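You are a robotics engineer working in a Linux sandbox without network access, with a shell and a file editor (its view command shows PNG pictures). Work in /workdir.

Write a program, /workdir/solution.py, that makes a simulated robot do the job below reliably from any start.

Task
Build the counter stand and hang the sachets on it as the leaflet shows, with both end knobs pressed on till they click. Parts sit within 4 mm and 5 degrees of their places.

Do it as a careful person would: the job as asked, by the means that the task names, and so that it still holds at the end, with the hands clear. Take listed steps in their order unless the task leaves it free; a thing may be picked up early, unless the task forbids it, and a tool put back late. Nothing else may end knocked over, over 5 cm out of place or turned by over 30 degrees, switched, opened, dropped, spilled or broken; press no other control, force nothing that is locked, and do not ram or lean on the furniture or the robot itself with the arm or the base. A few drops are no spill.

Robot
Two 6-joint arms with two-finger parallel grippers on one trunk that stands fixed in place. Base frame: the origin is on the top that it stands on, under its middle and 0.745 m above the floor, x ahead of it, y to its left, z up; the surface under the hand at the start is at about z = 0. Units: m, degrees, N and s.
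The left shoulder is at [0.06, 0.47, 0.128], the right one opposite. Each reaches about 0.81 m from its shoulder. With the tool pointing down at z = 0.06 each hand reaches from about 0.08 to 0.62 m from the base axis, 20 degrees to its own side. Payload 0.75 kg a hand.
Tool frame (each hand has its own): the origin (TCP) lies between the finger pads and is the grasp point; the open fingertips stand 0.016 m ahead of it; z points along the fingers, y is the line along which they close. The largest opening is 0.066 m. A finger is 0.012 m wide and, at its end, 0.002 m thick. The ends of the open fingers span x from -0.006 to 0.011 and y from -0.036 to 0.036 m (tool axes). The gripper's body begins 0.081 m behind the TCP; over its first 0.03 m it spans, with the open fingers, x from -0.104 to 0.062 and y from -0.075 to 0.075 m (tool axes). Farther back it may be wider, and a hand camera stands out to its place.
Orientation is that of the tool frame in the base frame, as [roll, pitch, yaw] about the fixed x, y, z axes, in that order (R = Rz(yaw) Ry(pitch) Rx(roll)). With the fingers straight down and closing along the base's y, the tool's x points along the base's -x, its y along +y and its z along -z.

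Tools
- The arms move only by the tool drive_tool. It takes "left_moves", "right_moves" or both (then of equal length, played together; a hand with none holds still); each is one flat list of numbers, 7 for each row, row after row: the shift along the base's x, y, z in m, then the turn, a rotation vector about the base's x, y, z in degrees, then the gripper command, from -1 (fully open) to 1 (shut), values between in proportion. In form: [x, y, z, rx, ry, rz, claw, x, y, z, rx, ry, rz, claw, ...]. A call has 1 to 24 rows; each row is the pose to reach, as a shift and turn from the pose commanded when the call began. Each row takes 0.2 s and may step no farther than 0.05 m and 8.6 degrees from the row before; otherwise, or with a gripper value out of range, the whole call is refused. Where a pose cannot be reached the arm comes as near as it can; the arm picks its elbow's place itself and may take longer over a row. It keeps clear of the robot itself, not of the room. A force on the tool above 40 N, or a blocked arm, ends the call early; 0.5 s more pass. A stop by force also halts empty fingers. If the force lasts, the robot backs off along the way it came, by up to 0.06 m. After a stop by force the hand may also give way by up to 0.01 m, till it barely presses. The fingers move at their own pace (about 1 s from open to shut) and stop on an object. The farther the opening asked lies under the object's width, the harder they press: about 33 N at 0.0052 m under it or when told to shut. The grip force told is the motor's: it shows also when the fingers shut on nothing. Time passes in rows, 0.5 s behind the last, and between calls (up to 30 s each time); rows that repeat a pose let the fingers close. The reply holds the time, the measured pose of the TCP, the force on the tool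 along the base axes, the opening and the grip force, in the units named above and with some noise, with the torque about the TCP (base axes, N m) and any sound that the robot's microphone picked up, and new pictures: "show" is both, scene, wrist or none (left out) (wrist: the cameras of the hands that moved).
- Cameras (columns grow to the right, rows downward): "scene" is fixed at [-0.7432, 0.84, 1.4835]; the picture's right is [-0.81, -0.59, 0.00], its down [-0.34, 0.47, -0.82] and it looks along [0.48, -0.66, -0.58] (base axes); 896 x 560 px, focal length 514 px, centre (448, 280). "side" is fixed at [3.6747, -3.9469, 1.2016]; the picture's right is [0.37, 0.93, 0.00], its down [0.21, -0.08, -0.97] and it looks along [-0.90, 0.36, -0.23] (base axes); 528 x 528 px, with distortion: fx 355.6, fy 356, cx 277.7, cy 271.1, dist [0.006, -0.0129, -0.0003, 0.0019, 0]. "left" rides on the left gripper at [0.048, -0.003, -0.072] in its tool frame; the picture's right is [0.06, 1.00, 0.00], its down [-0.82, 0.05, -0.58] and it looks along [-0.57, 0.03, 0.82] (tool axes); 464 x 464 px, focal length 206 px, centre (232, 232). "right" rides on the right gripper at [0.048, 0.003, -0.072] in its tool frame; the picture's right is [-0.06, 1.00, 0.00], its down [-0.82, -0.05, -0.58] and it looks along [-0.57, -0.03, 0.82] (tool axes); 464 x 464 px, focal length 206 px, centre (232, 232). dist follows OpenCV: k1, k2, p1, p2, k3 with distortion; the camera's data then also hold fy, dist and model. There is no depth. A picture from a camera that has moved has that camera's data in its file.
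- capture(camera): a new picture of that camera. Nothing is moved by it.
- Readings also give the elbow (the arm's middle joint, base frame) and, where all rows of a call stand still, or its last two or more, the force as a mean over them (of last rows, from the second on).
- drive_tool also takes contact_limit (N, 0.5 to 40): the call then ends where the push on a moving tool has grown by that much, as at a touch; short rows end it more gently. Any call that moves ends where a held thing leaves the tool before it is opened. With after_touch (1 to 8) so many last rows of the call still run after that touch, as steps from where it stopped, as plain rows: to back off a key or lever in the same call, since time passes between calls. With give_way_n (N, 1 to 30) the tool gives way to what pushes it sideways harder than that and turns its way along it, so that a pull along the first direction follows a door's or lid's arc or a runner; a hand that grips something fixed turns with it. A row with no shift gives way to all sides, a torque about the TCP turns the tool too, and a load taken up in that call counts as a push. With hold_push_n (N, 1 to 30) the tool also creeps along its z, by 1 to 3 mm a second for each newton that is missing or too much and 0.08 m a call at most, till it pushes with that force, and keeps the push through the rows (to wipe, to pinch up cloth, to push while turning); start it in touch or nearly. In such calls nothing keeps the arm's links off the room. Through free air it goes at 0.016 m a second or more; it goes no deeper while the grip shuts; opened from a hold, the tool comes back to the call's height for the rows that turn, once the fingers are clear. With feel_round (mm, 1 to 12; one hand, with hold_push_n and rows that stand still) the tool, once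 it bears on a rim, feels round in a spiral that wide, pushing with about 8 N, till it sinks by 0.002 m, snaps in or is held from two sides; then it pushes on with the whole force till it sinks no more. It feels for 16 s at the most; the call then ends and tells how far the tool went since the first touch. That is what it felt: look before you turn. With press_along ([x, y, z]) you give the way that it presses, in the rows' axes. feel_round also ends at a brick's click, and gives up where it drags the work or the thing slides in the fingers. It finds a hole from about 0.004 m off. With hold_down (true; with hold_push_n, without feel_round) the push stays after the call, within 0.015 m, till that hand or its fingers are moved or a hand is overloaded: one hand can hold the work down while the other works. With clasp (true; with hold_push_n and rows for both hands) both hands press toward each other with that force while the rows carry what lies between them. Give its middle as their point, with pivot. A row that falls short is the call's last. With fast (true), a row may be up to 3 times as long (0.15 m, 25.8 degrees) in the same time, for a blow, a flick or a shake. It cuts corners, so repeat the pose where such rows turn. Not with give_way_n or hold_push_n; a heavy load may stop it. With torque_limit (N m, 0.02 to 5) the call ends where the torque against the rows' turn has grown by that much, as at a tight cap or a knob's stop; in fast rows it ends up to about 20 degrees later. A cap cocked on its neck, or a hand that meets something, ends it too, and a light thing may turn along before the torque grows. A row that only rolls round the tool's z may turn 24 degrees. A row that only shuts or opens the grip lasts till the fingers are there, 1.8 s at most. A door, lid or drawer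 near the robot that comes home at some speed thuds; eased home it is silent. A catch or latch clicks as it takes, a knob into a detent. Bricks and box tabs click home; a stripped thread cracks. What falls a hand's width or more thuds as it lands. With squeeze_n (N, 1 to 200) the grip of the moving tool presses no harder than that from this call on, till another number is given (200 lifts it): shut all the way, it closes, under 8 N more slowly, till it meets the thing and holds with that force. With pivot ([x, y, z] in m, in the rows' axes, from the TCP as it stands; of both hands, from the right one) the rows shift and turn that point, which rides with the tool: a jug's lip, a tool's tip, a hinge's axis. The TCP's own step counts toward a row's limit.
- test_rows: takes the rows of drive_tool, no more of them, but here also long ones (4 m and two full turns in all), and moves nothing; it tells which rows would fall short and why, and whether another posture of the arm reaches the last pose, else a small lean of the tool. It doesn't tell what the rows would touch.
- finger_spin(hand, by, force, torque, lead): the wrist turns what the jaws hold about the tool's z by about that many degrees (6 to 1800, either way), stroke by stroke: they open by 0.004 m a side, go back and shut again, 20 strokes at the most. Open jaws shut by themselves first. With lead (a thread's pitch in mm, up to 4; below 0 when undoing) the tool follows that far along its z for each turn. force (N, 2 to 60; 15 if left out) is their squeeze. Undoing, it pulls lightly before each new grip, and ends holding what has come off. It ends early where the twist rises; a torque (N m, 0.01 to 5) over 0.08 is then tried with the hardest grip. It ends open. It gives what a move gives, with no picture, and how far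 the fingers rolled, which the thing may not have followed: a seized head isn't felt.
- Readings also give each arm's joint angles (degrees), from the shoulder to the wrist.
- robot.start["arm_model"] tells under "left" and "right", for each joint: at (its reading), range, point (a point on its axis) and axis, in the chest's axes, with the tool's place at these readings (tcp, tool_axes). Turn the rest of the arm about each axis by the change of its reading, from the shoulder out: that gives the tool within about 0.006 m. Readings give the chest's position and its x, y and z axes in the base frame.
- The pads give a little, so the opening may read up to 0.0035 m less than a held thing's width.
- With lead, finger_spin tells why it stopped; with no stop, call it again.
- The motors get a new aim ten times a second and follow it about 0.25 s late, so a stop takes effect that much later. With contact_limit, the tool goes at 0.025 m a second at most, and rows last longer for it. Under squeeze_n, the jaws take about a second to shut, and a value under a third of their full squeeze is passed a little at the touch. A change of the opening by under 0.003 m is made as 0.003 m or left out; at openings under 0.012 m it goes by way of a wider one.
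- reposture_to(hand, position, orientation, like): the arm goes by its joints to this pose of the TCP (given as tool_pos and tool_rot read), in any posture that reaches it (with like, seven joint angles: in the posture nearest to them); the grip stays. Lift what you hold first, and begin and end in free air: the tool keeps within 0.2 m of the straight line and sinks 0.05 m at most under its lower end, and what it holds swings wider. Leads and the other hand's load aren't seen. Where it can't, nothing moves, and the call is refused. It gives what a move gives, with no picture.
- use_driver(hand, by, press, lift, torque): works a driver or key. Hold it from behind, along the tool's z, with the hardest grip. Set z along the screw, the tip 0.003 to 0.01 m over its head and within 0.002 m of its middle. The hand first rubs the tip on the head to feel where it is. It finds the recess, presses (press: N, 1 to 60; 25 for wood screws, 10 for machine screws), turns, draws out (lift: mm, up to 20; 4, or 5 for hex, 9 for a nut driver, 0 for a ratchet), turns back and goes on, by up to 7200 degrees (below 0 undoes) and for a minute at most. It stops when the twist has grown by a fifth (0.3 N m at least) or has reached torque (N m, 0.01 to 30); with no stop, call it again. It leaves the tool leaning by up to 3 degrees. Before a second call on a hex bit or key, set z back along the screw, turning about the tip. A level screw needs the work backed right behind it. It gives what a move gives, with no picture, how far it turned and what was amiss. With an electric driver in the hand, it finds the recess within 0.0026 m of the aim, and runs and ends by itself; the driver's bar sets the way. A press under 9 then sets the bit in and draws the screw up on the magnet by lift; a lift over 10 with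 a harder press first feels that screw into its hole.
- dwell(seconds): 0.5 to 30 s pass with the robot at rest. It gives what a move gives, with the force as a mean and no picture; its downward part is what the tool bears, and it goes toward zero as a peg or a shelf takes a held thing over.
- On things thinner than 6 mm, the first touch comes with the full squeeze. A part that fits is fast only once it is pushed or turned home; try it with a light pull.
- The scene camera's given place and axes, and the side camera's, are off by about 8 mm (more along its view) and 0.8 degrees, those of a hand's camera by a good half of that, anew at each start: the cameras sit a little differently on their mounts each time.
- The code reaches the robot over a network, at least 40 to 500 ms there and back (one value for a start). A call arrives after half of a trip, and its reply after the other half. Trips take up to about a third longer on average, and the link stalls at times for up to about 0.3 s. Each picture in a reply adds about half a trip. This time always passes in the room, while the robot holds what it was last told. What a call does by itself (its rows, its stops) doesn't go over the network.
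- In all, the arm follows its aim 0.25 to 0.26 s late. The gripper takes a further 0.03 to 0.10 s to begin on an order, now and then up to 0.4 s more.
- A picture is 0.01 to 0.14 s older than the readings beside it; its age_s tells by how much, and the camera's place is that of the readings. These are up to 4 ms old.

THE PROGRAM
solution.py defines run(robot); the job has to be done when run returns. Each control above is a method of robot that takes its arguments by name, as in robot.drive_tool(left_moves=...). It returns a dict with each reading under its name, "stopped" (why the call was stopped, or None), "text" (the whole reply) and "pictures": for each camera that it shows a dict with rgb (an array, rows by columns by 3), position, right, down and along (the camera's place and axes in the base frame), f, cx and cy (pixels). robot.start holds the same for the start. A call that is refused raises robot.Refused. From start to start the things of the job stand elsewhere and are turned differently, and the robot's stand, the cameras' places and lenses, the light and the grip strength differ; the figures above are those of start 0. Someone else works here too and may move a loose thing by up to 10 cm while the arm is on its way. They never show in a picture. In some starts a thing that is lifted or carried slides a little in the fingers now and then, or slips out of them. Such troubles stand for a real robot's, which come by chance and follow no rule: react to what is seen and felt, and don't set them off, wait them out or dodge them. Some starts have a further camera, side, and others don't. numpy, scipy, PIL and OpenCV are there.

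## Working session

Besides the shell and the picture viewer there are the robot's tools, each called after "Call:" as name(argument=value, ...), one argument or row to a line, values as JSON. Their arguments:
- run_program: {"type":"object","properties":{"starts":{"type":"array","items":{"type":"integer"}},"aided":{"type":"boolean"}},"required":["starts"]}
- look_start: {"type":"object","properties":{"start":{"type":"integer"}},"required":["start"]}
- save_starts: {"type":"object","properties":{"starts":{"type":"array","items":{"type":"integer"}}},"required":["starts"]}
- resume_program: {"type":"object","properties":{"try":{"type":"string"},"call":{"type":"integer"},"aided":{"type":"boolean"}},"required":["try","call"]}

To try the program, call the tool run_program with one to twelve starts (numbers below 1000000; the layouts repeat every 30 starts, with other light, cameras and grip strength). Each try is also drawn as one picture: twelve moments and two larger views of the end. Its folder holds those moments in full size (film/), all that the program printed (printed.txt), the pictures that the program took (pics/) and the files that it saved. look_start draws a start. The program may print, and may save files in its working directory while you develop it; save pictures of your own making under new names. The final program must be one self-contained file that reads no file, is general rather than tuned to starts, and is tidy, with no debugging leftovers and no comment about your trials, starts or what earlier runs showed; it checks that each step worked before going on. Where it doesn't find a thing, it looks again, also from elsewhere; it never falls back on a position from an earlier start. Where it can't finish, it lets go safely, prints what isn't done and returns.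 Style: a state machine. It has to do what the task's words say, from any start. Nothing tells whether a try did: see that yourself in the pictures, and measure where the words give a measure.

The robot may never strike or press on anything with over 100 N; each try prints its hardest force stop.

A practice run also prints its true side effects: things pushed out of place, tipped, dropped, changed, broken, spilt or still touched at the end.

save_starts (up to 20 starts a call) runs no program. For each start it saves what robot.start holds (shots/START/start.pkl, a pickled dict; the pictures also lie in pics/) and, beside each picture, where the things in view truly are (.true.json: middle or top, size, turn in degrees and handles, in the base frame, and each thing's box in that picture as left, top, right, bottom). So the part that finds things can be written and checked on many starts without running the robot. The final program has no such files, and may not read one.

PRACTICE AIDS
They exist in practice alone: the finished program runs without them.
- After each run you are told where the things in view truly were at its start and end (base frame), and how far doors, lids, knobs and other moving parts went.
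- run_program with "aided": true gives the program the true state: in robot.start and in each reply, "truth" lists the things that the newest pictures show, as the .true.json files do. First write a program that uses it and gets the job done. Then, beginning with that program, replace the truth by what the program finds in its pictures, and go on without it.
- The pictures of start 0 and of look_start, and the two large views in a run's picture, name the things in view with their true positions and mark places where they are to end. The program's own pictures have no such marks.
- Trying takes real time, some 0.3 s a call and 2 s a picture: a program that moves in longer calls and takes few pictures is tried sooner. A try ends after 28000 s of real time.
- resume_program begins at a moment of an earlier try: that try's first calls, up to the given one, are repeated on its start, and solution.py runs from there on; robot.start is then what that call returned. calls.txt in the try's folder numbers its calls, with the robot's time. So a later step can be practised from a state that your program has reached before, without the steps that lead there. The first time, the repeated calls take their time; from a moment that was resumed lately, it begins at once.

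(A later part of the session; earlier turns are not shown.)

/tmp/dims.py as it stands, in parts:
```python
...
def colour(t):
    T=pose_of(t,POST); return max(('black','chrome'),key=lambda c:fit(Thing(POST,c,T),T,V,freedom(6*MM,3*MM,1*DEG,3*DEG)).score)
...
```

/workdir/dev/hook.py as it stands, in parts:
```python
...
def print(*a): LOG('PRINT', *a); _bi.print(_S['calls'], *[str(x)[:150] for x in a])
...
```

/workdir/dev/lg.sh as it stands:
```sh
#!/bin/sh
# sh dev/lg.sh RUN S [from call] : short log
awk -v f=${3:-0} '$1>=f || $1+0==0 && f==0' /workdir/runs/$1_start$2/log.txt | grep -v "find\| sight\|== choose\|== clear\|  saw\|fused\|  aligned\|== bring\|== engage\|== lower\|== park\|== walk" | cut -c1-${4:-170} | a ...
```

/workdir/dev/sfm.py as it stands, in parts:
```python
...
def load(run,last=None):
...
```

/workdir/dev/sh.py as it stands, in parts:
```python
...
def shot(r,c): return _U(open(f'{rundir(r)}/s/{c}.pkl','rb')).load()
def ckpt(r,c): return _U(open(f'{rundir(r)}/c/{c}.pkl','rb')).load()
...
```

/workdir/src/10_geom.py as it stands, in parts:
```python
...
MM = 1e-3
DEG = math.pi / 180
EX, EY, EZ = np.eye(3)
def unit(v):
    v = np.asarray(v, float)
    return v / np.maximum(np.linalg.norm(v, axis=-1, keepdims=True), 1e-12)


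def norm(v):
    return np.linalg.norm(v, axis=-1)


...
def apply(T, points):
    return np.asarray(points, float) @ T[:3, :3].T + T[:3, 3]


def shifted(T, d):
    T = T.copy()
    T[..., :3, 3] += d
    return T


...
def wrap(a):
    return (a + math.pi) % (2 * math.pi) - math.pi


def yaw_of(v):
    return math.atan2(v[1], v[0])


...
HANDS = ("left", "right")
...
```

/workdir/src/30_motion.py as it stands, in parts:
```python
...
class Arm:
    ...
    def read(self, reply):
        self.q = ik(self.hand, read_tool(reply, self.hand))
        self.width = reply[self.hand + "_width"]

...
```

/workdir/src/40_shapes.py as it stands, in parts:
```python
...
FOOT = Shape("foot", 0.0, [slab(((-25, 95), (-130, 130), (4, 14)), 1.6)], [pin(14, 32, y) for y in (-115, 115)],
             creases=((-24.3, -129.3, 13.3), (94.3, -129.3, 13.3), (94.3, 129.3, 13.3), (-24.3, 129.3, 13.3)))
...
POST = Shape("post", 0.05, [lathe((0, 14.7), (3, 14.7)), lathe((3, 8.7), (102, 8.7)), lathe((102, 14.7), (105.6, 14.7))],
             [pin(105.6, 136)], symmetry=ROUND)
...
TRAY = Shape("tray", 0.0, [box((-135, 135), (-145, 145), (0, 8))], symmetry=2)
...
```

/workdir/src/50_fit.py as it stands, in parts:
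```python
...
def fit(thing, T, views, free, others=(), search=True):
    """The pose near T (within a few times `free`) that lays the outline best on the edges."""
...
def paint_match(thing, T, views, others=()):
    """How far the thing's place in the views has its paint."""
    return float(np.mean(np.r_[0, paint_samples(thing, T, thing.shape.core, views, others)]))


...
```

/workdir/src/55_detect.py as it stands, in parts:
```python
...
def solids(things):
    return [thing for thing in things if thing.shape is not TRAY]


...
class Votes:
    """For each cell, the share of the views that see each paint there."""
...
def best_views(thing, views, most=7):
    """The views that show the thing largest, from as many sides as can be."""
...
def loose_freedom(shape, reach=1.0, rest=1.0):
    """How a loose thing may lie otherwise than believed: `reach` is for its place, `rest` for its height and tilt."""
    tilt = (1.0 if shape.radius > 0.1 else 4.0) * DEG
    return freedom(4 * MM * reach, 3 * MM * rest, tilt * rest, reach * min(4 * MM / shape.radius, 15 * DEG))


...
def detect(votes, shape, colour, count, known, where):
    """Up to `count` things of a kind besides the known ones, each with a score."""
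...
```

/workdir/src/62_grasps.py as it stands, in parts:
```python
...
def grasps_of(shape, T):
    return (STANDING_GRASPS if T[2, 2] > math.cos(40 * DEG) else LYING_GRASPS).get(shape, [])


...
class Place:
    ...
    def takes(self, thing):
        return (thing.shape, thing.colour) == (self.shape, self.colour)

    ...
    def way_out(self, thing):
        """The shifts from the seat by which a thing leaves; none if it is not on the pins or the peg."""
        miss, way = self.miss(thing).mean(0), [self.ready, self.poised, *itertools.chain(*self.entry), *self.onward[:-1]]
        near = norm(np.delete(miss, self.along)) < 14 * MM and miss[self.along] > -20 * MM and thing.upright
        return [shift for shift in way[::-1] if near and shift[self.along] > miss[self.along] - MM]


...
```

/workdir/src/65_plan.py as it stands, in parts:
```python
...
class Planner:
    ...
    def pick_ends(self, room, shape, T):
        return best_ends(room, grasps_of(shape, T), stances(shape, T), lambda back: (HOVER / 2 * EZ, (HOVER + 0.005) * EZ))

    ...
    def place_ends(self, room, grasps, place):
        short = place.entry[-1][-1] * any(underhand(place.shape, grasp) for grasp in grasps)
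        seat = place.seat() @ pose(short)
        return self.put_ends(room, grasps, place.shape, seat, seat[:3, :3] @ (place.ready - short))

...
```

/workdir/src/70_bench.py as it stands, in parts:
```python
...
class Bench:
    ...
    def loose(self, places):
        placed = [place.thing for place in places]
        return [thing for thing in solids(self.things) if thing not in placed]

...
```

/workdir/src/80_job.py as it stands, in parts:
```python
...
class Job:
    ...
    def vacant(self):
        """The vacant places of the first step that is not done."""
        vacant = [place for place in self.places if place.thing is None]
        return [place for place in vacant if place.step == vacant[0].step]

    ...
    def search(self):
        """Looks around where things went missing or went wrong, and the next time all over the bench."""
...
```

```bash
cd /workdir && python dev/sh.py 026_2 357 369 374 402 -z 0.05; grep -n "^3[34][0-9] " runs/026_start2/log.txt | grep -v " saw " | cut -c1-200 | head -30
```

```text
657:331 613 sight blue sachet 0.17 13 0.46 [-0.6 -0.0 -0.0] 0.67
658:331 613 == bring
673:336 624   aligned stand [-0.0 -0.8 0.0] right [0.2 0.3 -0.5] left [-0.3 -0.8 1.3] red rail [-0.3 -1.0 -0.8] blue sachet [0.0 0.0 0.0]
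688:338 624   aligned stand [0.1 -0.1 0.0] right [0.3 0.5 -0.7] left [-0.2 -0.6 1.5] red rail [0.1 0.6 -0.3] blue sachet [0.0 0.0 0.0]
703:340 624   aligned stand [-0.1 -0.2 0.0] right [0.2 0.8 -0.9] left [-0.2 -0.8 1.6] red rail [0.2 0.9 -0.0] blue sachet [-0.7 -20.2 -6.8]
718:342 624   aligned stand [0.1 0.1 0.0] right [0.2 0.6 -1.1] left [-0.0 -0.5 2.0] red rail [0.0 0.1 0.0] blue sachet [-0.1 -0.3 -0.4]
719:342 624 == engage
727:345 630   aligned stand [0.0 -0.0 0.0] right [0.1 0.6 -1.0] left [-0.1 -0.8 1.8] red rail [-0.1 0.1 0.1] blue sachet [0.0 0.3 -0.0]
728:345 630 poised [1.2 -0.9 -0.8] 0.38
736:348 632   aligned stand [0.1 -0.1 0.0] right [0.6 -0.0 -0.7] left [0.4 -0.7 0.9] red rail [0.0 0.0 0.0] blue sachet [0.0 -0.2 0.1]
737:348 632 entry [6.7 -3.9 0.8] 0.46
```

View /workdir/v/a.png

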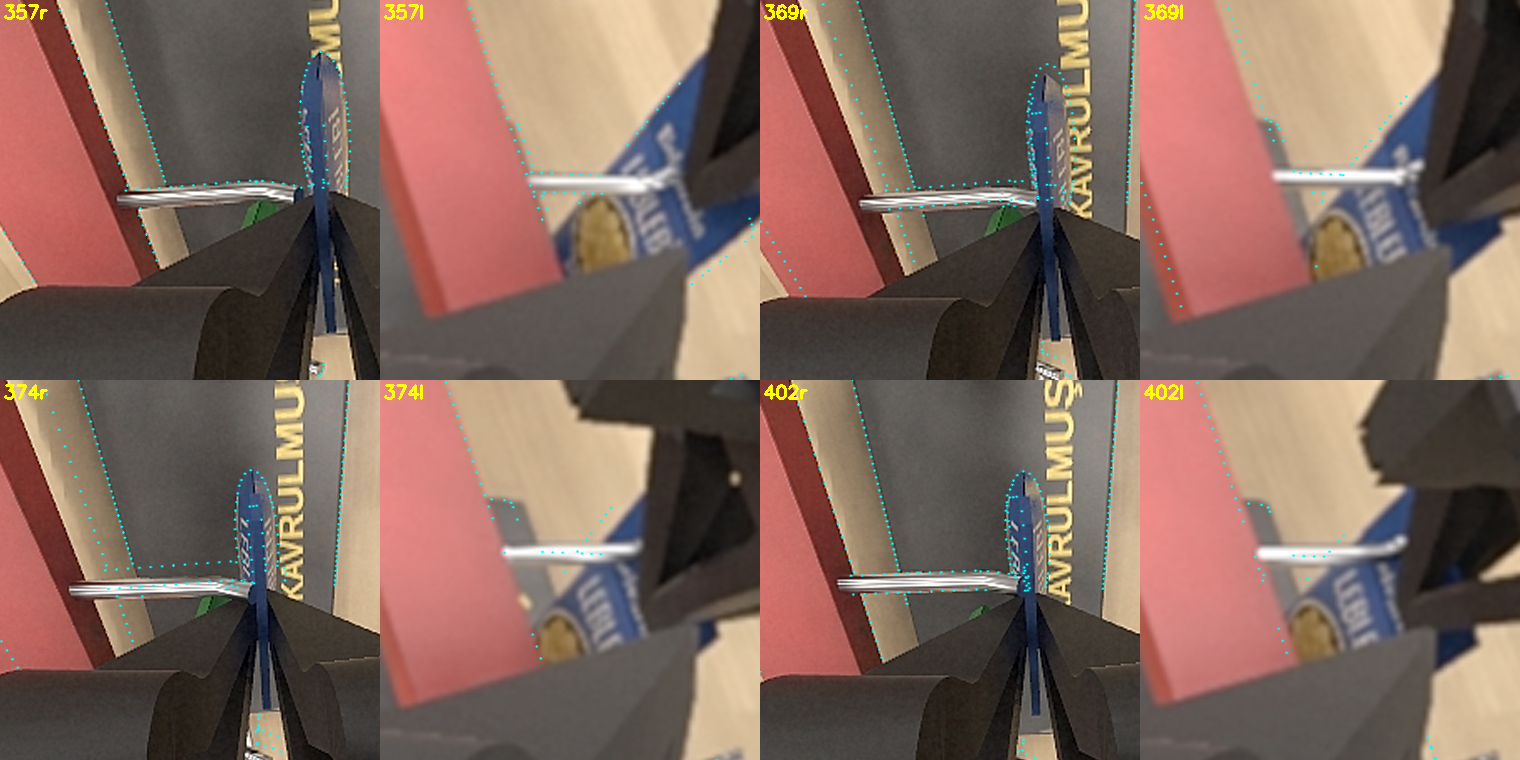

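```bash
cd /workdir && grep -n "^3[0-3][0-9] " runs/026_start2/log.txt | grep -v " saw \|aligned" | cut -c1-200 | tail -22; ls runs/026_start2/s | sort -n | awk '$1+0>315 && $1+0<343' | tr '\n' ' '
```

```text
596:306 579 == engage
605:309 582 poised [-0.6 -1.6 0.1] 0.50
614:312 584 poised [0.7 -0.6 0.5] 0.14
623:315 587 entry [1.6 -2.8 0.1] 0.11
624:315 587 == lower
633:318 591 home [1.0 -0.4 1.4] 0.58
634:318 591 == release
635:320 596 == check
651:322 596 left [0.7 0.1 0.0] 0.79
652:322 596 == choose
653:322 596 == pick right blue sachet step 4, blue sachet lean 0 cost 1.04
654:325 604 sight blue sachet 0.37 45 0.83 [-4.5 -1.9 -0.0] 0.70
655:327 607 sight blue sachet 0.32 68 0.92 [0.7 1.5 0.3] 0.24
656:329 610 grip 1.90 3.00 [0.4 0.4 0.8]
657:331 613 sight blue sachet 0.17 13 0.46 [-0.6 -0.0 -0.0] 0.67
658:331 613 == bring
318.pkl 322.pkl 325.pkl 327.pkl 331.pkl 336.pkl 338.pkl 340.pkl 342.pkl 
```

```bash
cd /workdir && python dev/sh.py 026_2 325 327 331 336 342 -z 0.07
```

```text
(no output)
```

View /workdir/v/a.png

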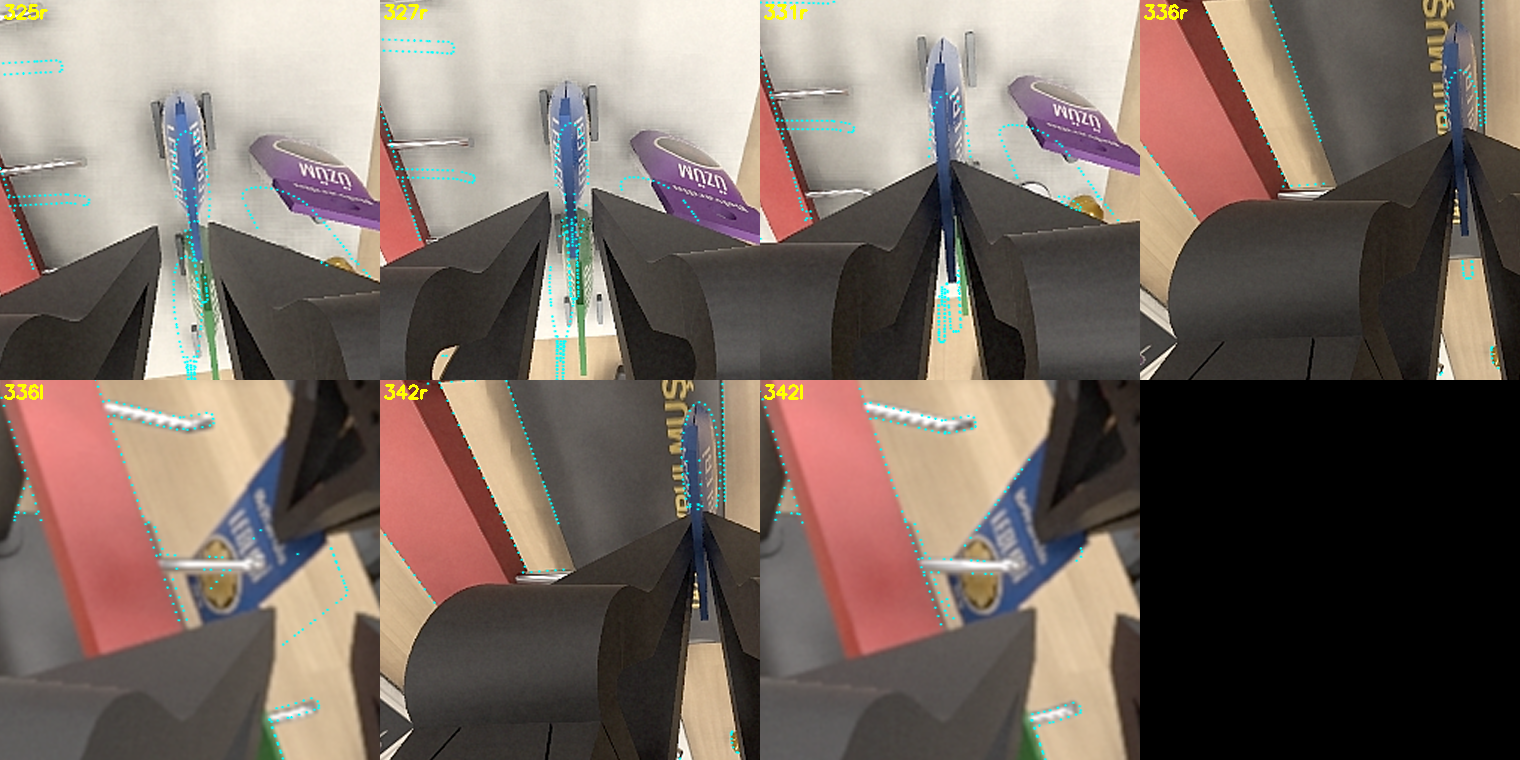

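```bash
cd /workdir && cat > /tmp/e3.py <<'E'
exec(open('/workdir/dev/sh.py').read())
import re
rows=[]
for run in sorted(glob.glob('runs/02[46]_*')):
    L=open(run+'/log.txt').read().split('\n'); 
    for i,l in enumerate(L):
        if '== pick' in l or '== walk' in l:
            nxt=next((x for x in L[i+1:i+4] if ' sight ' in x),None)
            if not nxt: continue
            c=int(nxt.split()[0])
            try: D=shot(run.split('/')[1],c)
            except Exception as e: continue
            t=D['carry'].thing if D['carry'] else next(x for x in D['things'] if x.shape is FOOT)
            v=D['views'][0]; v.dull=None
            if t.lost: continue
            others=[x for x in solids(D['things']) if not x.lost]
            d=np.array([float(x) for x in re.search(r'\[(.*?)\]',nxt).group(1).split()])
            r=fit(t,t.T,[v],loose_freedom(t.shape,1.3,.3),others)
            rows.append((run[5:],c,t.shape.kind+('' if t.upright else '_')+(t.colour[:2] if t.shape is POST else ''),r.score,r.count,norm(d[:2])))
pickle.dump(rows,open('/tmp/picks.pkl','wb'))
for k in sorted({r[2] for r in rows}):
    R=[r for r in rows if r[2]==k]; s=np.array([r[3] for r in R]); d=np.array([r[5] for r in R])
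    print(k,len(R),'score pct',np.percentile(s,[0,5,25,50,90]).round(2),'count',np.percentile([r[4] for r in R],[0,50]),'shift',np.percentile(d,[50,90,97,100]).round(1))
    print('   low',[(r[0],r[1],round(r[3],2)) for r in sorted(R,key=lambda r:r[3])[:3]],'far',[(r[0],r[1],round(r[5],1)) for r in R if r[5]>5])
E
time python /tmp/e3.py
```

```text
foot 51 score pct [0.33 0.66 0.77 0.82 0.9 ] count [13. 68.] shift [0.4 1.4 6.5 8.8]
   low [('024_start3', 131, 0.33), ('024_start8', 63, 0.35), ('026_start5', 63, 0.62)] far [('024_start6', 77, np.float64(6.1)), ('026_start5', 92, np.float64(8.8)), ('026_start6', 92, np.float64(6.9))]
header 13 score pct [0.71 0.73 0.77 0.85 0.9 ] count [53. 63.] shift [1.6 3.2 3.3 3.4]
   low [('024_start3', 728, 0.71), ('026_start27', 964, 0.75), ('024_start3', 712, 0.76)] far []
header_ 1 score pct [0.76 0.76 0.76 0.76 0.76] count [65. 65.] shift [0.8 0.8 0.8 0.8]
   low [('026_start0', 702, 0.76)] far []
knob 18 score pct [0.29 0.39 0.77 0.84 0.92] count [17. 24.] shift [0.5 3.1 3.8 4.4]
   low [('026_start27', 1134, 0.29), ('024_start8', 837, 0.41), ('024_start3', 784, 0.72)] far []
knob_ 9 score pct [0.69 0.69 0.7  0.73 0.85] count [31. 32.] shift [0.8 1.6 1.9 2. ]
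   low [('024_start8', 724, 0.69), ('026_start27', 1001, 0.69), ('024_start8', 705, 0.7)] far []
post_bl 6 score pct [0.52 0.52 0.55 0.6  0.68] count [69. 73.] shift [0.8 1.4 1.5 1.6]
   low [('024_start7', 29, 0.52), ('024_start8', 96, 0.54), ('024_start11', 17, 0.59)] far []
post_ch 11 score pct [0.25 0.26 0.33 0.37 0.44] count [63. 75.] shift [1.3 2.  2.2 2.2]
   low [('026_start5', 464, 0.25), ('024_start11', 375, 0.27), ('026_start12', 18, 0.32)] far []
postbl 25 score pct [0.61 0.64 0.68 0.72 0.81] count [58. 61.] shift [0.3 0.8 2.1 2.8]
   low [('026_start2', 131, 0.61), ('026_start12', 113, 0.64), ('024_start6', 156, 0.65)] far []
postch 22 score pct [0.36 0.39 0.43 0.45 0.57] count [61.  63.5] shift [ 0.7  3.   7.  11.7]
   low [('026_start0', 455, 0.36), ('026_start27', 614, 0.39), ('026_start12', 333, 0.43)] far [('024_start4', 534, np.float64(11.7))]
rail 26 score pct [0.56 0.57 0.61 0.71 0.76] count [73. 82.] shift [ 0.8  2.1  5.6 14.1]
   low [('024_start8', 161, 0.56), ('026_start2', 200, 0.56), ('026_start0', 154, 0.59)] far [('026_start2', 566, np.float64(14.1))]
sachet 116 score pct [0.27 0.41 0.51 0.55 0.63] count [41. 71.] shift [1.3 2.6 5.4 8.2]
   low [('026_start2', 325, 0.27), ('024_start3', 377, 0.27), ('026_start6', 749, 0.34)] far [('024_start3', 377, np.float64(5.5)), ('024_start4', 675, np.float64(8.2)), ('024_start8', 271, np.float64(5.4)), ('026_start0', 597, np.float64(5.3)), ('026_start27', 208, np.float64(7.2))]
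sachet_ 23 score pct [0.53 0.72 0.83 0.88 0.91] count [57. 70.] shift [0.9 4.2 6.5 8.6]
   low [('026_start5', 322, 0.53), ('026_start5', 342, 0.72), ('026_start5', 368, 0.72)] far [('026_start5', 322, np.float64(8.6)), ('026_start5', 368, np.float64(5.4))]
real	0m16.104s
user	0m15.168s
sys	0m0.700s
```

```bash
cd /workdir && cat > /tmp/e4.py <<'E'
exec(open('/workdir/dev/sh.py').read())
rows=pickle.load(open('/tmp/picks.pkl','rb')); part=int(sys.argv[1])
for run,c,k,s,n,d in rows[part::2]:
    if k=='foot': continue
    D=shot(run,c); t=D['carry'].thing; v=D['views'][0]; v.dull=None
    others=[x for x in solids(D['things']) if not x.lost]
    free=loose_freedom(t.shape,1.3,.3)
    def m(r): return r.score*r.count/(r.count+15)*min(1,paint_match(t,r.T,[v],others)/.5)
    r0=fit(t,t.T,[v],free,others); m0=m(r0); alts=[]
    for rad,n in ((.012,6),(.026,10)):
        for a in np.arange(n)*2*np.pi/n:
            r=fit(t,shifted(t.T,rad*(np.cos(a)*unit(t.T[:3,1]*(1,1,0))+np.sin(a)*np.cross(EZ,unit(t.T[:3,1]*(1,1,0))))),[v],free,others)
            dd=norm(apply(r.T,t.shape.middle)-apply(r0.T,t.shape.middle))
            if dd>.006: alts.append((m(r),dd/MM))
    b=max(alts,default=(0,0))
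    print(run,c,k,'%.2f alt %.2f at %.0f diff %.2f'%(m0,*b,b[0]-m0))
E
(python /tmp/e4.py 0 > /tmp/o0 & python /tmp/e4.py 1 > /tmp/o1; wait); cat /tmp/o0 /tmp/o1 | sort -k10 -n -r | head -32; cat /tmp/o0 /tmp/o1 | wc -l
```

```text
026_start2 618 sachet_ 0.26 alt 0.46 at 24 diff 0.21
024_start3 377 sachet 0.19 alt 0.40 at 26 diff 0.20
026_start2 325 sachet 0.21 alt 0.36 at 19 diff 0.15
024_start7 713 sachet_ 0.32 alt 0.47 at 24 diff 0.14
026_start5 368 sachet_ 0.37 alt 0.49 at 24 diff 0.12
026_start0 60 sachet_ 0.31 alt 0.43 at 17 diff 0.12
024_start11 640 sachet_ 0.37 alt 0.48 at 12 diff 0.11
024_start8 516 sachet_ 0.39 alt 0.48 at 16 diff 0.09
024_start11 375 post_ch 0.23 alt 0.29 at 32 diff 0.06
024_start3 728 header 0.56 alt 0.61 at 21 diff 0.05
024_start11 258 sachet 0.37 alt 0.42 at 8 diff 0.05
026_start27 1134 knob 0.18 alt 0.21 at 21 diff 0.04
026_start5 464 post_ch 0.21 alt 0.24 at 27 diff 0.03
026_start27 208 sachet 0.42 alt 0.45 at 7 diff 0.03
024_start3 568 sachet 0.48 alt 0.51 at 9 diff 0.03
024_start11 751 sachet 0.37 alt 0.40 at 7 diff 0.03
026_start0 567 sachet 0.31 alt 0.33 at 13 diff 0.02
024_start8 271 sachet 0.37 alt 0.39 at 12 diff 0.02
024_start3 239 rail 0.52 alt 0.53 at 7 diff 0.02
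024_start11 825 header 0.61 alt 0.63 at 21 diff 0.02
024_start3 712 header 0.61 alt 0.62 at 10 diff 0.01
026_start6 749 sachet 0.28 alt 0.28 at 7 diff 0.00
024_start8 199 sachet 0.48 alt 0.49 at 7 diff 0.00
026_start5 455 post_ch 0.28 alt 0.26 at 7 diff -0.02
024_start6 643 header 0.71 alt 0.69 at 8 diff -0.02
024_start4 675 sachet 0.45 alt 0.43 at 6 diff -0.02
026_start5 712 header 0.73 alt 0.70 at 18 diff -0.03
026_start5 574 sachet 0.51 alt 0.49 at 6 diff -0.03
026_start2 200 rail 0.48 alt 0.45 at 10 diff -0.03
026_start12 157 rail 0.52 alt 0.49 at 7 diff -0.03
024_start6 195 rail 0.50 alt 0.47 at 9 diff -0.03
024_start4 641 sachet 0.55 alt 0.52 at 10 diff -0.03
270
```

```bash
cd /workdir && cat > /tmp/e5.py <<'E'
exec(open('/workdir/dev/sh.py').read())
part=int(sys.argv[1]); k=0
for run in sorted(glob.glob('runs/02[346]_*')):
    L=open(run+'/log.txt').read().split('\n'); r=run[5:]
    for i,l in enumerate(L):
        if '== search' in l:
            k+=1
            if k%2!=part: continue
            c0=int(l.split()[0]); c=int(next(x for x in L[i+1:] if '==' in x or 'END' in x).split()[0])
            try: D=shot(r,c); job=ckpt(r,c0)[0]
            except Exception as e: continue
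            views=D['views']
            if not views or len(views)>8: continue
            for v in views: v.dull=None
            b=job.bench; t0=time.time()
            trays=[t for t in b.things if t.shape is TRAY]
            near=[t for t in trays if len(best_views(t,views))>2]
            if not near: continue
            known=[t for t in b.things if not t.lost and t.shape is not TRAY]
            found=detect(Votes(views),TRAY,'white',2,[],b.where)
            out=[]
            for t in near:
                old=fit(t,t.T,best_views(t,views),loose_freedom(TRAY,.5,.3),known,False)
                out.append('old %.2f/%d'%(old.score,old.count))
                for s,f in found:
                    if norm(f.middle-t.middle)<.15:
                        new=fit(t,f.T,best_views(t,views),loose_freedom(TRAY,.5,.3),known,False)
                        out.append('new %.2f/%d d %s yaw %.0f;'%(new.score,new.count,np.round((f.middle-t.middle)/MM),wrap(yaw_of(f.T[:3,0])-yaw_of(t.T[:3,0]))/DEG))
            print(r,c,len(views),*out,'%.0fs'%(time.time()-t0),flush=True)
E
(python /tmp/e5.py 0 > /tmp/o0 2>&1 & python /tmp/e5.py 1 > /tmp/o1 2>&1; wait); cat /tmp/o0 /tmp/o1 | sort; grep -n "^TRAY" src/40_shapes.py
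```

```text
023_start10 453 4 old 0.82/153 new 0.84/154 d [ 0.  7. -0.] yaw 178; 1s
023_start10 97 4 old 0.67/171 new 0.68/169 d [-1.  3.  0.] yaw -2; 1s
023_start17 805 4 old 0.80/319 new 0.79/317 d [-0.  0. -1.] yaw 0; 1s
023_start9 379 4 old 0.85/292 new 0.85/292 d [-1.  2. -1.] yaw -1; 1s
024_start11 340 4 old 0.82/204 new 0.82/203 d [1. 2. 1.] yaw -1; 1s
024_start11 395 4 old 0.81/231 1s
024_start11 419 4 old 0.77/235 0s
024_start11 442 4 old 0.79/224 1s
024_start11 466 4 old 0.83/228 1s
024_start11 637 4 old 0.79/265 new 0.82/267 d [ 1.  1. -0.] yaw -1; 1s
024_start3 149 4 old 0.90/164 new 0.88/164 d [-1.  1.  3.] yaw -0; old 0.17/221 new 0.13/243 d [ 6. 27. -1.] yaw 93; 1s
024_start3 389 4 old 0.12/176 new 0.63/207 d [ -6. -25.  -1.] yaw 5; 1s
024_start3 437 4 old 0.08/182 new 0.75/224 d [ -7. -26.  -0.] yaw 5; 1s
024_start3 724 4 old 0.02/304 new 0.59/321 d [ -7. -26.  -1.] yaw 5; 1s
024_start3 740 4 old 0.02/300 new 0.59/321 d [ -7. -26.  -0.] yaw 5; 0s
024_start4 202 4 old 0.57/183 new 0.79/219 d [-2. 11.  1.] yaw -2; 1s
024_start4 408 4 old 0.75/254 new 0.75/254 d [1. 1. 0.] yaw -0; 1s
024_start6 280 4 old 0.04/268 new 0.71/272 d [-11. -43.   0.] yaw 6; 1s
024_start6 456 4 old 0.04/211 new 0.63/233 d [-12. -42.  -1.] yaw 6; 1s
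024_start6 702 4 old 0.89/302 new 0.89/302 d [ 1. -1. -0.] yaw 0; 1s
024_start6 725 4 old 0.92/315 new 0.92/315 d [ 1. -1. -0.] yaw 0; 1s
024_start6 749 4 old 0.84/306 new 0.84/306 d [ 1. -1. -0.] yaw -0; 1s
024_start6 772 4 old 0.88/244 new 0.90/244 d [ 1. -1.  2.] yaw 0; 1s
024_start7 614 4 old 0.82/323 new 0.82/323 d [1. 0. 1.] yaw 0; 1s
024_start7 638 4 old 0.83/321 new 0.86/313 d [1. 0. 1.] yaw 0; 1s
024_start7 662 4 old 0.83/315 new 0.83/316 d [2. 0. 1.] yaw 0; 1s
024_start7 686 4 old 0.83/319 new 0.83/319 d [1. 0. 1.] yaw 0; 1s
024_start7 709 4 old 0.83/321 new 0.84/321 d [ 1. -1.  2.] yaw 0; 0s
024_start7 732 4 old 0.91/229 new 0.91/229 d [ 1. -0.  1.] yaw 0; 0s
024_start8 722 4 old 0.76/322 new 0.69/294 d [1. 4. 2.] yaw 0; 1s
026_start0 172 4 old 0.91/277 new 0.92/276 d [-1.  1. -1.] yaw -0; 1s
026_start0 359 4 old 0.88/292 new 0.88/292 d [ 1.  1. -0.] yaw -0; 1s
026_start12 154 4 old 0.84/287 new 0.84/288 d [-0. -0. -0.] yaw 0; 1s
026_start12 168 4 old 0.84/286 new 0.84/283 d [-0.  1. -0.] yaw 0; 1s
026_start2 468 4 old 0.11/262 new 0.66/235 d [ -6. -27.  -0.] yaw 6; 1s
026_start5 365 4 old 0.90/187 new 0.86/188 d [-0. -1. -0.] yaw -0; 1s
026_start5 49 4 old 0.82/166 new 0.83/167 d [1. 2. 0.] yaw -0; old 0.78/92 new 0.62/115 d [14. 10.  4.] yaw 90; 1s
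026_start6 350 4 old 0.04/216 new 0.65/225 d [-11. -43.   1.] yaw 7; 0s
026_start6 477 4 old 0.86/202 new 0.86/202 d [1. 2. 2.] yaw -0; 1s
026_start6 787 4 old 0.93/235 new 0.94/236 d [2. 2. 2.] yaw -0; 1s
12:TRAY_TOP = 8 * MM
139:TRAY = Shape("tray", 0.0, [box((-135, 135), (-145, 145), (0, 8))], symmetry=2)
```

```bash
cd /workdir && sh dev/lg.sh 026 6 420 260 | grep -v "== release\|== recover" | head -32; grep -n "SACHET_HOLE_Z\|HOLE_RADIUS\|PEG_RADIUS" src/40_shapes.py | head; sed -n '/^def sachet/,/^SACHET = /p' src/40_shapes.py | head -40
```

```text
422 859 inspect step 4, blue sachet True [-1.1 -1.3 2.4] 2.00
422 859 inspect step 4, purple sachet True [1.1 -0.3 0.7] 3.54
422 859 == pick left orange sachet step 4, orange sachet lean 0 cost 1.05 430 grip 1.60 3.00 [0.3 -0.3 0.2]; p [0.4 0.2 1.7] 0.53; p [-0.3 0.7 1.7] 0.39; p [-0.3 0.7 -1.3] 0.09; 452 entry [-0.6 0.5 -0.3] 0.25; 455 home [3.2 0.9 0.3] 0.19; 458 home [-0.3 1.4 1.8] 0.32;
460 924 == check 462 left [0.0 -0.3 2.3] 4.42;
464 924 PRINT Trouble: the orange sachet does not sit in its place
464 924 == pick left orange sachet step 4, orange sachet lean 0 cost 1.97
466 930 PRINT Trouble: the orange sachet is not where it was
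466 930 == search
477 963 == search
506 1041 == search
540 1146 == pick left chrome post step 5, chrome post lean 15 cost 0.10 547 grip 8.90 9.00 [0.9 0.5 0.3]; p [2.4 1.7 0.6] 0.27; p [-0.7 -0.4 0.7] 0.18; 566 entry [-0.1 -0.5 1.1] 0.11; 569 home [0.2 -0.5 1.9] 0.35;
571 1202 == check 573 left [0.5 -0.7 2.3] 0.35;
573 1202 == pick right chrome post step 5, chrome post lean 0 cost 0.09 580 grip 8.90 9.00 [-0.1 1.0 0.3]; p [-0.8 0.6 -0.4] 0.08; 595 entry [0.1 1.1 9.4] 1.16; p [-1.7 -1.1 -0.0] 0.27; p [-0.6 0.4 0.1] 0.32; 607 entry [0.0 -0.6 -0.3] 0.19; 610 home [0.4 -0.1 2.6] 0.50;
612 1262 == check 614 left [0.3 -0.0 2.4] 0.52;
614 1262 == pick right red rail step 6, red rail lean 0 cost 2.19 622 grip 29.40 30.00 [-1.0 0.1 -0.1]; p [-0.7 -0.5 -0.6 -0.3 -0.5 -0.2] 0.14; 639 entry [-0.7 -0.1 -1.9 -0.2 -0.1 -2.0] 0.07; 642 entry [-0.5 0.7 -2.5 -0.0 0.7 -1.5] 0.40; 645 home [-0.5 -0.4 0.1 -0.1 -0.4 0.7] 0.17;
647 1323 == check 649 left [-0.8 0.1 1.1 -0.4 0.1 1.2] 0.59;
649 1323 == pick left blue sachet step 7, blue sachet lean 24 cost 1.53 657 grip 1.60 3.00 [-0.3 -0.0 -0.3]; p [0.9 -0.1 1.3] 0.79; 673 entry [1.4 -1.0 0.9] 0.37; 676 home [-0.8 -1.2 2.7] 0.19;
678 1380 == check 680 left [-1.0 1.6 0.4] 1.57;
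680 1380 == pick right purple sachet step 7, purple sachet lean 24 cost 2.29 690 grip 1.60 3.00 [-0.4 0.4 -0.4]; p [0.1 0.8 -0.8] 0.29; 706 entry [-1.0 -0.0 -1.3] 0.23; 709 home [-0.3 -0.7 1.3] 0.49;
711 1444 == check 713 left [-0.3 0.1 1.5] 1.37;
713 1444 == pick right green sachet step 7, green sachet lean 0 cost 1.16 720 grip 1.60 3.00 [0.1 -0.5 -0.2]; p [-0.6 0.6 1.2] 0.41; 735 entry [-0.4 0.7 0.0] 0.21; 738 home [-1.6 0.0 -0.3] 0.34; 741 home [-0.4 0.9 2.3] 1.11;
743 1498 == check 745 left [-3.3 -0.1 0.3] 2.07;
747 1498 PRINT Trouble: the green sachet does not sit in its place
747 1498 == pick right green sachet step 7, green sachet lean 0 cost 4.09 756 grip 1.60 3.00 [0.2 -0.5 0.8]; p [-0.3 0.7 -1.0] 0.48; 770 entry [0.7 1.0 -1.1] 0.37; 773 home [0.6 0.1 -1.7] 0.21;
775 1552 == check 777 left [-0.9 0.6 1.2] 2.37;
777 1552 PRINT Trouble: no way was found to do step 7, orange sachet
777 1552 == search
787 1582 == search
816 1662 == search
846 1748 == search
877 1843 == finish
9:PEG_YS, PEG_Z, PEG_RADIUS = np.array([-93, -31, 31, 93]) * MM, 5.5 * MM, 2.25 * MM
11:SACHET_TOP, SACHET_HOLE_Z, HOLE_RADIUS = 90 * MM, 78 * MM, 5.5 * MM
95:        return [centre + HOLE_RADIUS * radial, np.cross(face, radial), face, 0 * face, -radial, *np.ones((2, count), bool)]
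```

```bash
cd /workdir && sh dev/lg.sh 026 6 380 260 | head -14; sed -n 1,140p src/40_shapes.py; cat > /tmp/e6.py <<'E'
exec(open('/workdir/dev/sh.py').read())
job=ckpt('026_6',422)[0]; p=job.vacant()[0]; print(p)
for t in job.bench.loose(job.places):
    if p.takes(t):
        print(t.middle/MM,t.lost,len(p.way_out(t)))
        for h in HANDS:
            room=job.bench.room(h,without=[t]); g=grasps_of(t.shape,t.T)
            print(h,job.planner.pick_ends(room,t.shape,t.T)[0].round(1),job.planner.place_ends(room,g,p)[0].round(1))
E
python /tmp/e6.py
```

```text
 387 grip 1.60 3.00 [-0.2 -0.0 0.1]; p [0.5 -0.4 -0.3] 0.30; 405 entry [-0.8 -0.5 -0.8] 0.05; 408 home [1.5 0.1 0.6] 0.37; 411 home [1.0 0.4 0.3] 0.25;
411 839 == release
413 844 == check 415 left [1.1 0.3 0.7] 3.30;
415 844 == inspect
419 852 inspect step 4, orange sachet True [-0.5 -0.4 2.5] 4.41
419 852 PRINT The orange sachet is not in its place any more.
419 852 inspect step 4, green sachet True [1.7 -0.7 1.4] 3.42
422 859 inspect step 4, blue sachet True [-1.1 -1.3 2.4] 2.00
422 859 inspect step 4, purple sachet True [1.1 -0.3 0.7] 3.54
422 859 == pick left orange sachet step 4, orange sachet lean 0 cost 1.05 430 grip 1.60 3.00 [0.3 -0.3 0.2]; p [0.4 0.2 1.7] 0.53; p [-0.3 0.7 1.7] 0.39; p [-0.3 0.7 -1.3] 0.09; 452 entry [-0.6 0.5 -0.3] 0.25; 455 home [3.2 0.9 0.3] 0.19; 458 home [-0.3 1.4 1.8] 0.32;
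458 919 == release
460 924 == check 462 left [0.0 -0.3 2.3] 4.42;
464 924 PRINT Trouble: the orange sachet does not sit in its place
464 924 == recover
# ----------------------------------------------------------------------------
# Shapes.  Each is a few convex pieces (given in mm): z up, x to the front,
# the origin under the middle of the thing or of its line of pins.
# ----------------------------------------------------------------------------
PIN_Y = 115 * MM
FOOT_TOP, FOOT_PIN_TOP = 14 * MM, 32 * MM
POST_SHOULDER, POST_TOP = 106 * MM, 136 * MM
RAIL_TOP, HEADER_BAR_TOP = 11 * MM, 8 * MM
PEG_YS, PEG_Z, PEG_RADIUS = np.array([-93, -31, 31, 93]) * MM, 5.5 * MM, 2.25 * MM
PEG = np.array([(15, 0, 5.4), (50, 0, 5.4), (61, 0, 11.4)])     # root, knee and tip, in mm
SACHET_TOP, SACHET_HOLE_Z, HOLE_RADIUS = 90 * MM, 78 * MM, 5.5 * MM
TRAY_TOP = 8 * MM


def box(xs, ys, zs):
    return np.array(list(itertools.product(xs, ys, zs)), float)


def slab(extent, bevel):
    """A box with its edges taken off."""
    return np.vstack([box(*[(low + bevel * (i != k), high - bevel * (i != k)) for i, (low, high) in enumerate(extent)])
                      for k in range(3)])


def lathe(*rings, y=0, sides=20):
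    """Corners of a turned piece; a ring is (z, radius) or (z, x radius, y radius)."""
    a = (np.arange(sides) + 0.5) * 2 * math.pi / sides
    grow = 2 / (1 + math.cos(math.pi / sides))
    return np.vstack([np.column_stack([grow * ring[1] * np.cos(a), y + grow * ring[-1] * np.sin(a),
                                       np.full(sides, ring[0])]) for ring in rings])


def rod(a, b, radius):
    a, b = np.asarray(a, float), np.asarray(b, float)
    return a + lathe((0, radius), (norm(b - a), radius), sides=8) @ frame(b - a, EY).T


def hull_planes(corners):
    """Planes (n, d) of a convex piece: n . p + d <= 0 inside."""
    return np.unique(ConvexHull(corners).equations.round(6), axis=0)


def thinned(points, cell):
    return points[np.unique(np.round(points / cell), axis=0, return_index=True)[1]]


Edges = namedtuple("Edges", "point along face other_face out painted bold")     # bold ones show against the own paint


class Shape:
    """Outline samples for fitting, planes for hiding and a point cloud for keeping clear."""
    SPACING = 3 * MM

    def __init__(self, kind, mass, painted, bare=(), holes=(), creases=(), crest=(), symmetry=1):
        self.kind, self.mass, self.symmetry = kind, mass, symmetry
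        self.pieces = [np.asarray(piece) * MM for piece in [*painted, *bare]]
        self.planes = [hull_planes(piece) for piece in self.pieces]
        self.painted_planes = self.planes[:len(painted)]
        self.corners = np.vstack(self.pieces)
        self.middle = (self.corners.min(0) + self.corners.max(0)) / 2
        self.radius = norm(self.corners - self.middle).max()
        samples = [self.piece_edges(i, i < len(painted)) for i in range(len(self.pieces))]
        samples += [self.rim(np.array(centre) * MM, normal) for centre, normal in holes]
        for corners, edge in ((creases, self.crease), (crest, self.crest)):
            samples += [edge(np.array(a) * MM, np.array(b) * MM) for a, b in zip(corners, corners[1:] + corners[:1])]
        self.edges = Edges(*(np.concatenate(column) for column in zip(*samples)))
        self.cloud = thinned(np.vstack([self.corners] + [self.skin(piece) for piece in self.pieces]), 3.5 * MM)
        skins = [(thinned(self.skin(piece), 3.5 * MM), piece.mean(0)) for piece in self.pieces[:len(painted)]]
        core = np.vstack([skin - np.clip(0.4 * (skin - middle), -8 * MM, 8 * MM) for skin, middle in skins])
        self.core = core[np.random.default_rng(0).choice(len(core), 40 if self.radius < 0.1 else 240)]

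    def depth(self, points):
        """About how far points lie outside each piece (below 0: inside)."""
        return np.array([(points @ p[:, :3].T + p[:, 3]).max(-1) for p in self.planes])

    def piece_edges(self, index, painted):
        hull, rows = ConvexHull(self.pieces[index]), []
        for face, (corners, neighbours) in enumerate(zip(hull.simplices, hull.neighbors)):
            for skip, other in enumerate(neighbours):
                n1, n2 = hull.equations[[face, other], :3]
                if other > face and n1 @ n2 < 0.9995:
                    a, b = hull.points[np.delete(corners, skip)]
                    count = max(1, round(norm(b - a) / self.SPACING))
                    rows += [(a + (b - a) * (i + 0.5) / count, unit(b - a), n1, n2, unit(n1 + n2), painted, False)
                             for i in range(count)]
        edges = Edges(*map(np.array, zip(*rows)))
        free = self.depth(edges.point + 0.4 * MM * edges.out).min(0) > 0.1 * MM
        return [column[free] for column in edges]

    @staticmethod
    def rim(centre, normal, count=14):
        a = np.arange(count) * 2 * math.pi / count
        radial = np.column_stack([np.cos(a), np.sin(a), 0 * a]) @ frame(normal, EY).T
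        face = np.tile(normal, (count, 1))
        return [centre + HOLE_RADIUS * radial, np.cross(face, radial), face, 0 * face, -radial, *np.ones((2, count), bool)]

    def crease(self, a, b):
        """Where a top meets a side that can be seen; the top lies to the left of the way from a to b."""
        points = np.linspace(a, b, round(norm(b - a) / self.SPACING))
        side = np.tile(np.cross(unit(b - a), EZ), (len(points), 1))
        return [points, np.cross(EZ, side), side, 0 * side, side - EZ, *np.ones((2, len(points)), bool)]

    def crest(self, a, b):
        """An edge of a narrow top, which stands out from the sides when these are seen at a grazing angle."""
        points = np.linspace(a, b, max(round(norm(b - a) / self.SPACING), 3) + 2)[1:-1]
        side = np.tile(np.cross(unit(b - a), EZ), (len(points), 1))
        return [points, np.cross(EZ, side), 0 * side + EZ, unit(side - 0.2 * EZ), side, *np.ones((2, len(points)), bool)]

    @staticmethod
    def skin(piece):
        points = []
        for a, b, c in piece[ConvexHull(piece).simplices]:
            a, b, c = sorted((a, b, c), key=lambda p: -norm(a + b + c - 3 * p))
            u, v = np.meshgrid(np.linspace(0, 1, int(max(norm(b - a), norm(c - a)) / (2.5 * MM)) + 2),
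                               np.linspace(0, 1, int(norm(c - b) / (2.5 * MM)) + 2))
            points.append(a + u.reshape(-1, 1) * (b - a + v.reshape(-1, 1) * (c - b)))
        return np.vstack(points)


def pin(low, high, y=0):
    return lathe((low, 4.4), (high - 2, 4.4), (high, 3.4), y=y, sides=12)


ROUND = 0       # symmetry of a thing that looks the same however it is turned about its z
FOOT = Shape("foot", 0.0, [slab(((-25, 95), (-130, 130), (4, 14)), 1.6)], [pin(14, 32, y) for y in (-115, 115)],
             creases=((-24.3, -129.3, 13.3), (94.3, -129.3, 13.3), (94.3, 129.3, 13.3), (-24.3, 129.3, 13.3)))
FOOT_LETTERING = box((65, 68, 71), np.linspace(-80, 80, 33), [14]) * MM
POST = Shape("post", 0.05, [lathe((0, 14.7), (3, 14.7)), lathe((3, 8.7), (102, 8.7)), lathe((102, 14.7), (105.6, 14.7))],
             [pin(105.6, 136)], symmetry=ROUND)
RAIL = Shape("rail", 0.08, [box((-15, 15), (-130, 130), (0, 10.5))],
             [rod(a + (0, y, 0), b + (0, y, 0), 2.25) for y in PEG_YS / MM for a, b in zip(PEG, PEG[1:])],
             [((0, y, z), up * EZ) for y in (-115, 115) for z, up in ((10.5, 1), (0, -1))])
HEADER = Shape("header", 0.06, [box((-11.2, 11.2), (-130, 130), (0, 8)), box((-1.5, 1.5), (-94.5, 94.5), (8, 62))],
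               holes=[((0, y, z), up * EZ) for y in (-115, 115) for z, up in ((8, 1), (0, -1))], symmetry=2)
SACHET = Shape("sachet", 0.03, [np.vstack([lathe((0, 8.8, 23.7), (25, 8.6, 23.7), (45, 6.4, 23.7)), box((-1.5, 1.5), (-24, 24), [58])]),
                                box((-1.5, 1.5), (-24, 24), (58, 90))],
               holes=[((0, 0, 78), side * EX) for side in (1, -1)],
               crest=((-1.5, -24, 90), (1.5, -24, 90), (1.5, 24, 90), (-1.5, 24, 90)), symmetry=2)
TRAY = Shape("tray", 0.0, [box((-135, 135), (-145, 145), (0, 8))], symmetry=2)
KNOB = Shape("knob", 0.02, [lathe((0, 9.8), (11, 9.8), (16, 9.2), (20, 7.6), (23, 5.4), (25, 2.7), (25.6, 0.7), sides=16)], symmetry=ROUND)
step 4, orange sachet
[228.155  -4.169  91.033] False 6
left [0.5 1.  0.4 1.  0.6 0.9 1.6 1.8 2.1 2.2] [1.2 1.  1.3 2.1 1.8 2.2 inf inf inf inf]
right [0.8 0.5 1.5 1.7 2.2 2.4 2.6 2.8 inf inf] [1.  1.2 1.2 1.8 1.3 1.7 2.7 inf inf inf]
[337.965  91.365  50.606] False 0
left [0.  0.  0.  0.  0.1 0.2 0.1 0.2 0.2 inf] [1.2 1.  1.3 2.1 1.8 2.2 inf inf inf inf]
right [inf inf inf inf 0.3 2.3 inf inf inf inf] [1.  1.2 1.2 1.8 1.3 1.7 2.7 inf inf inf]
```

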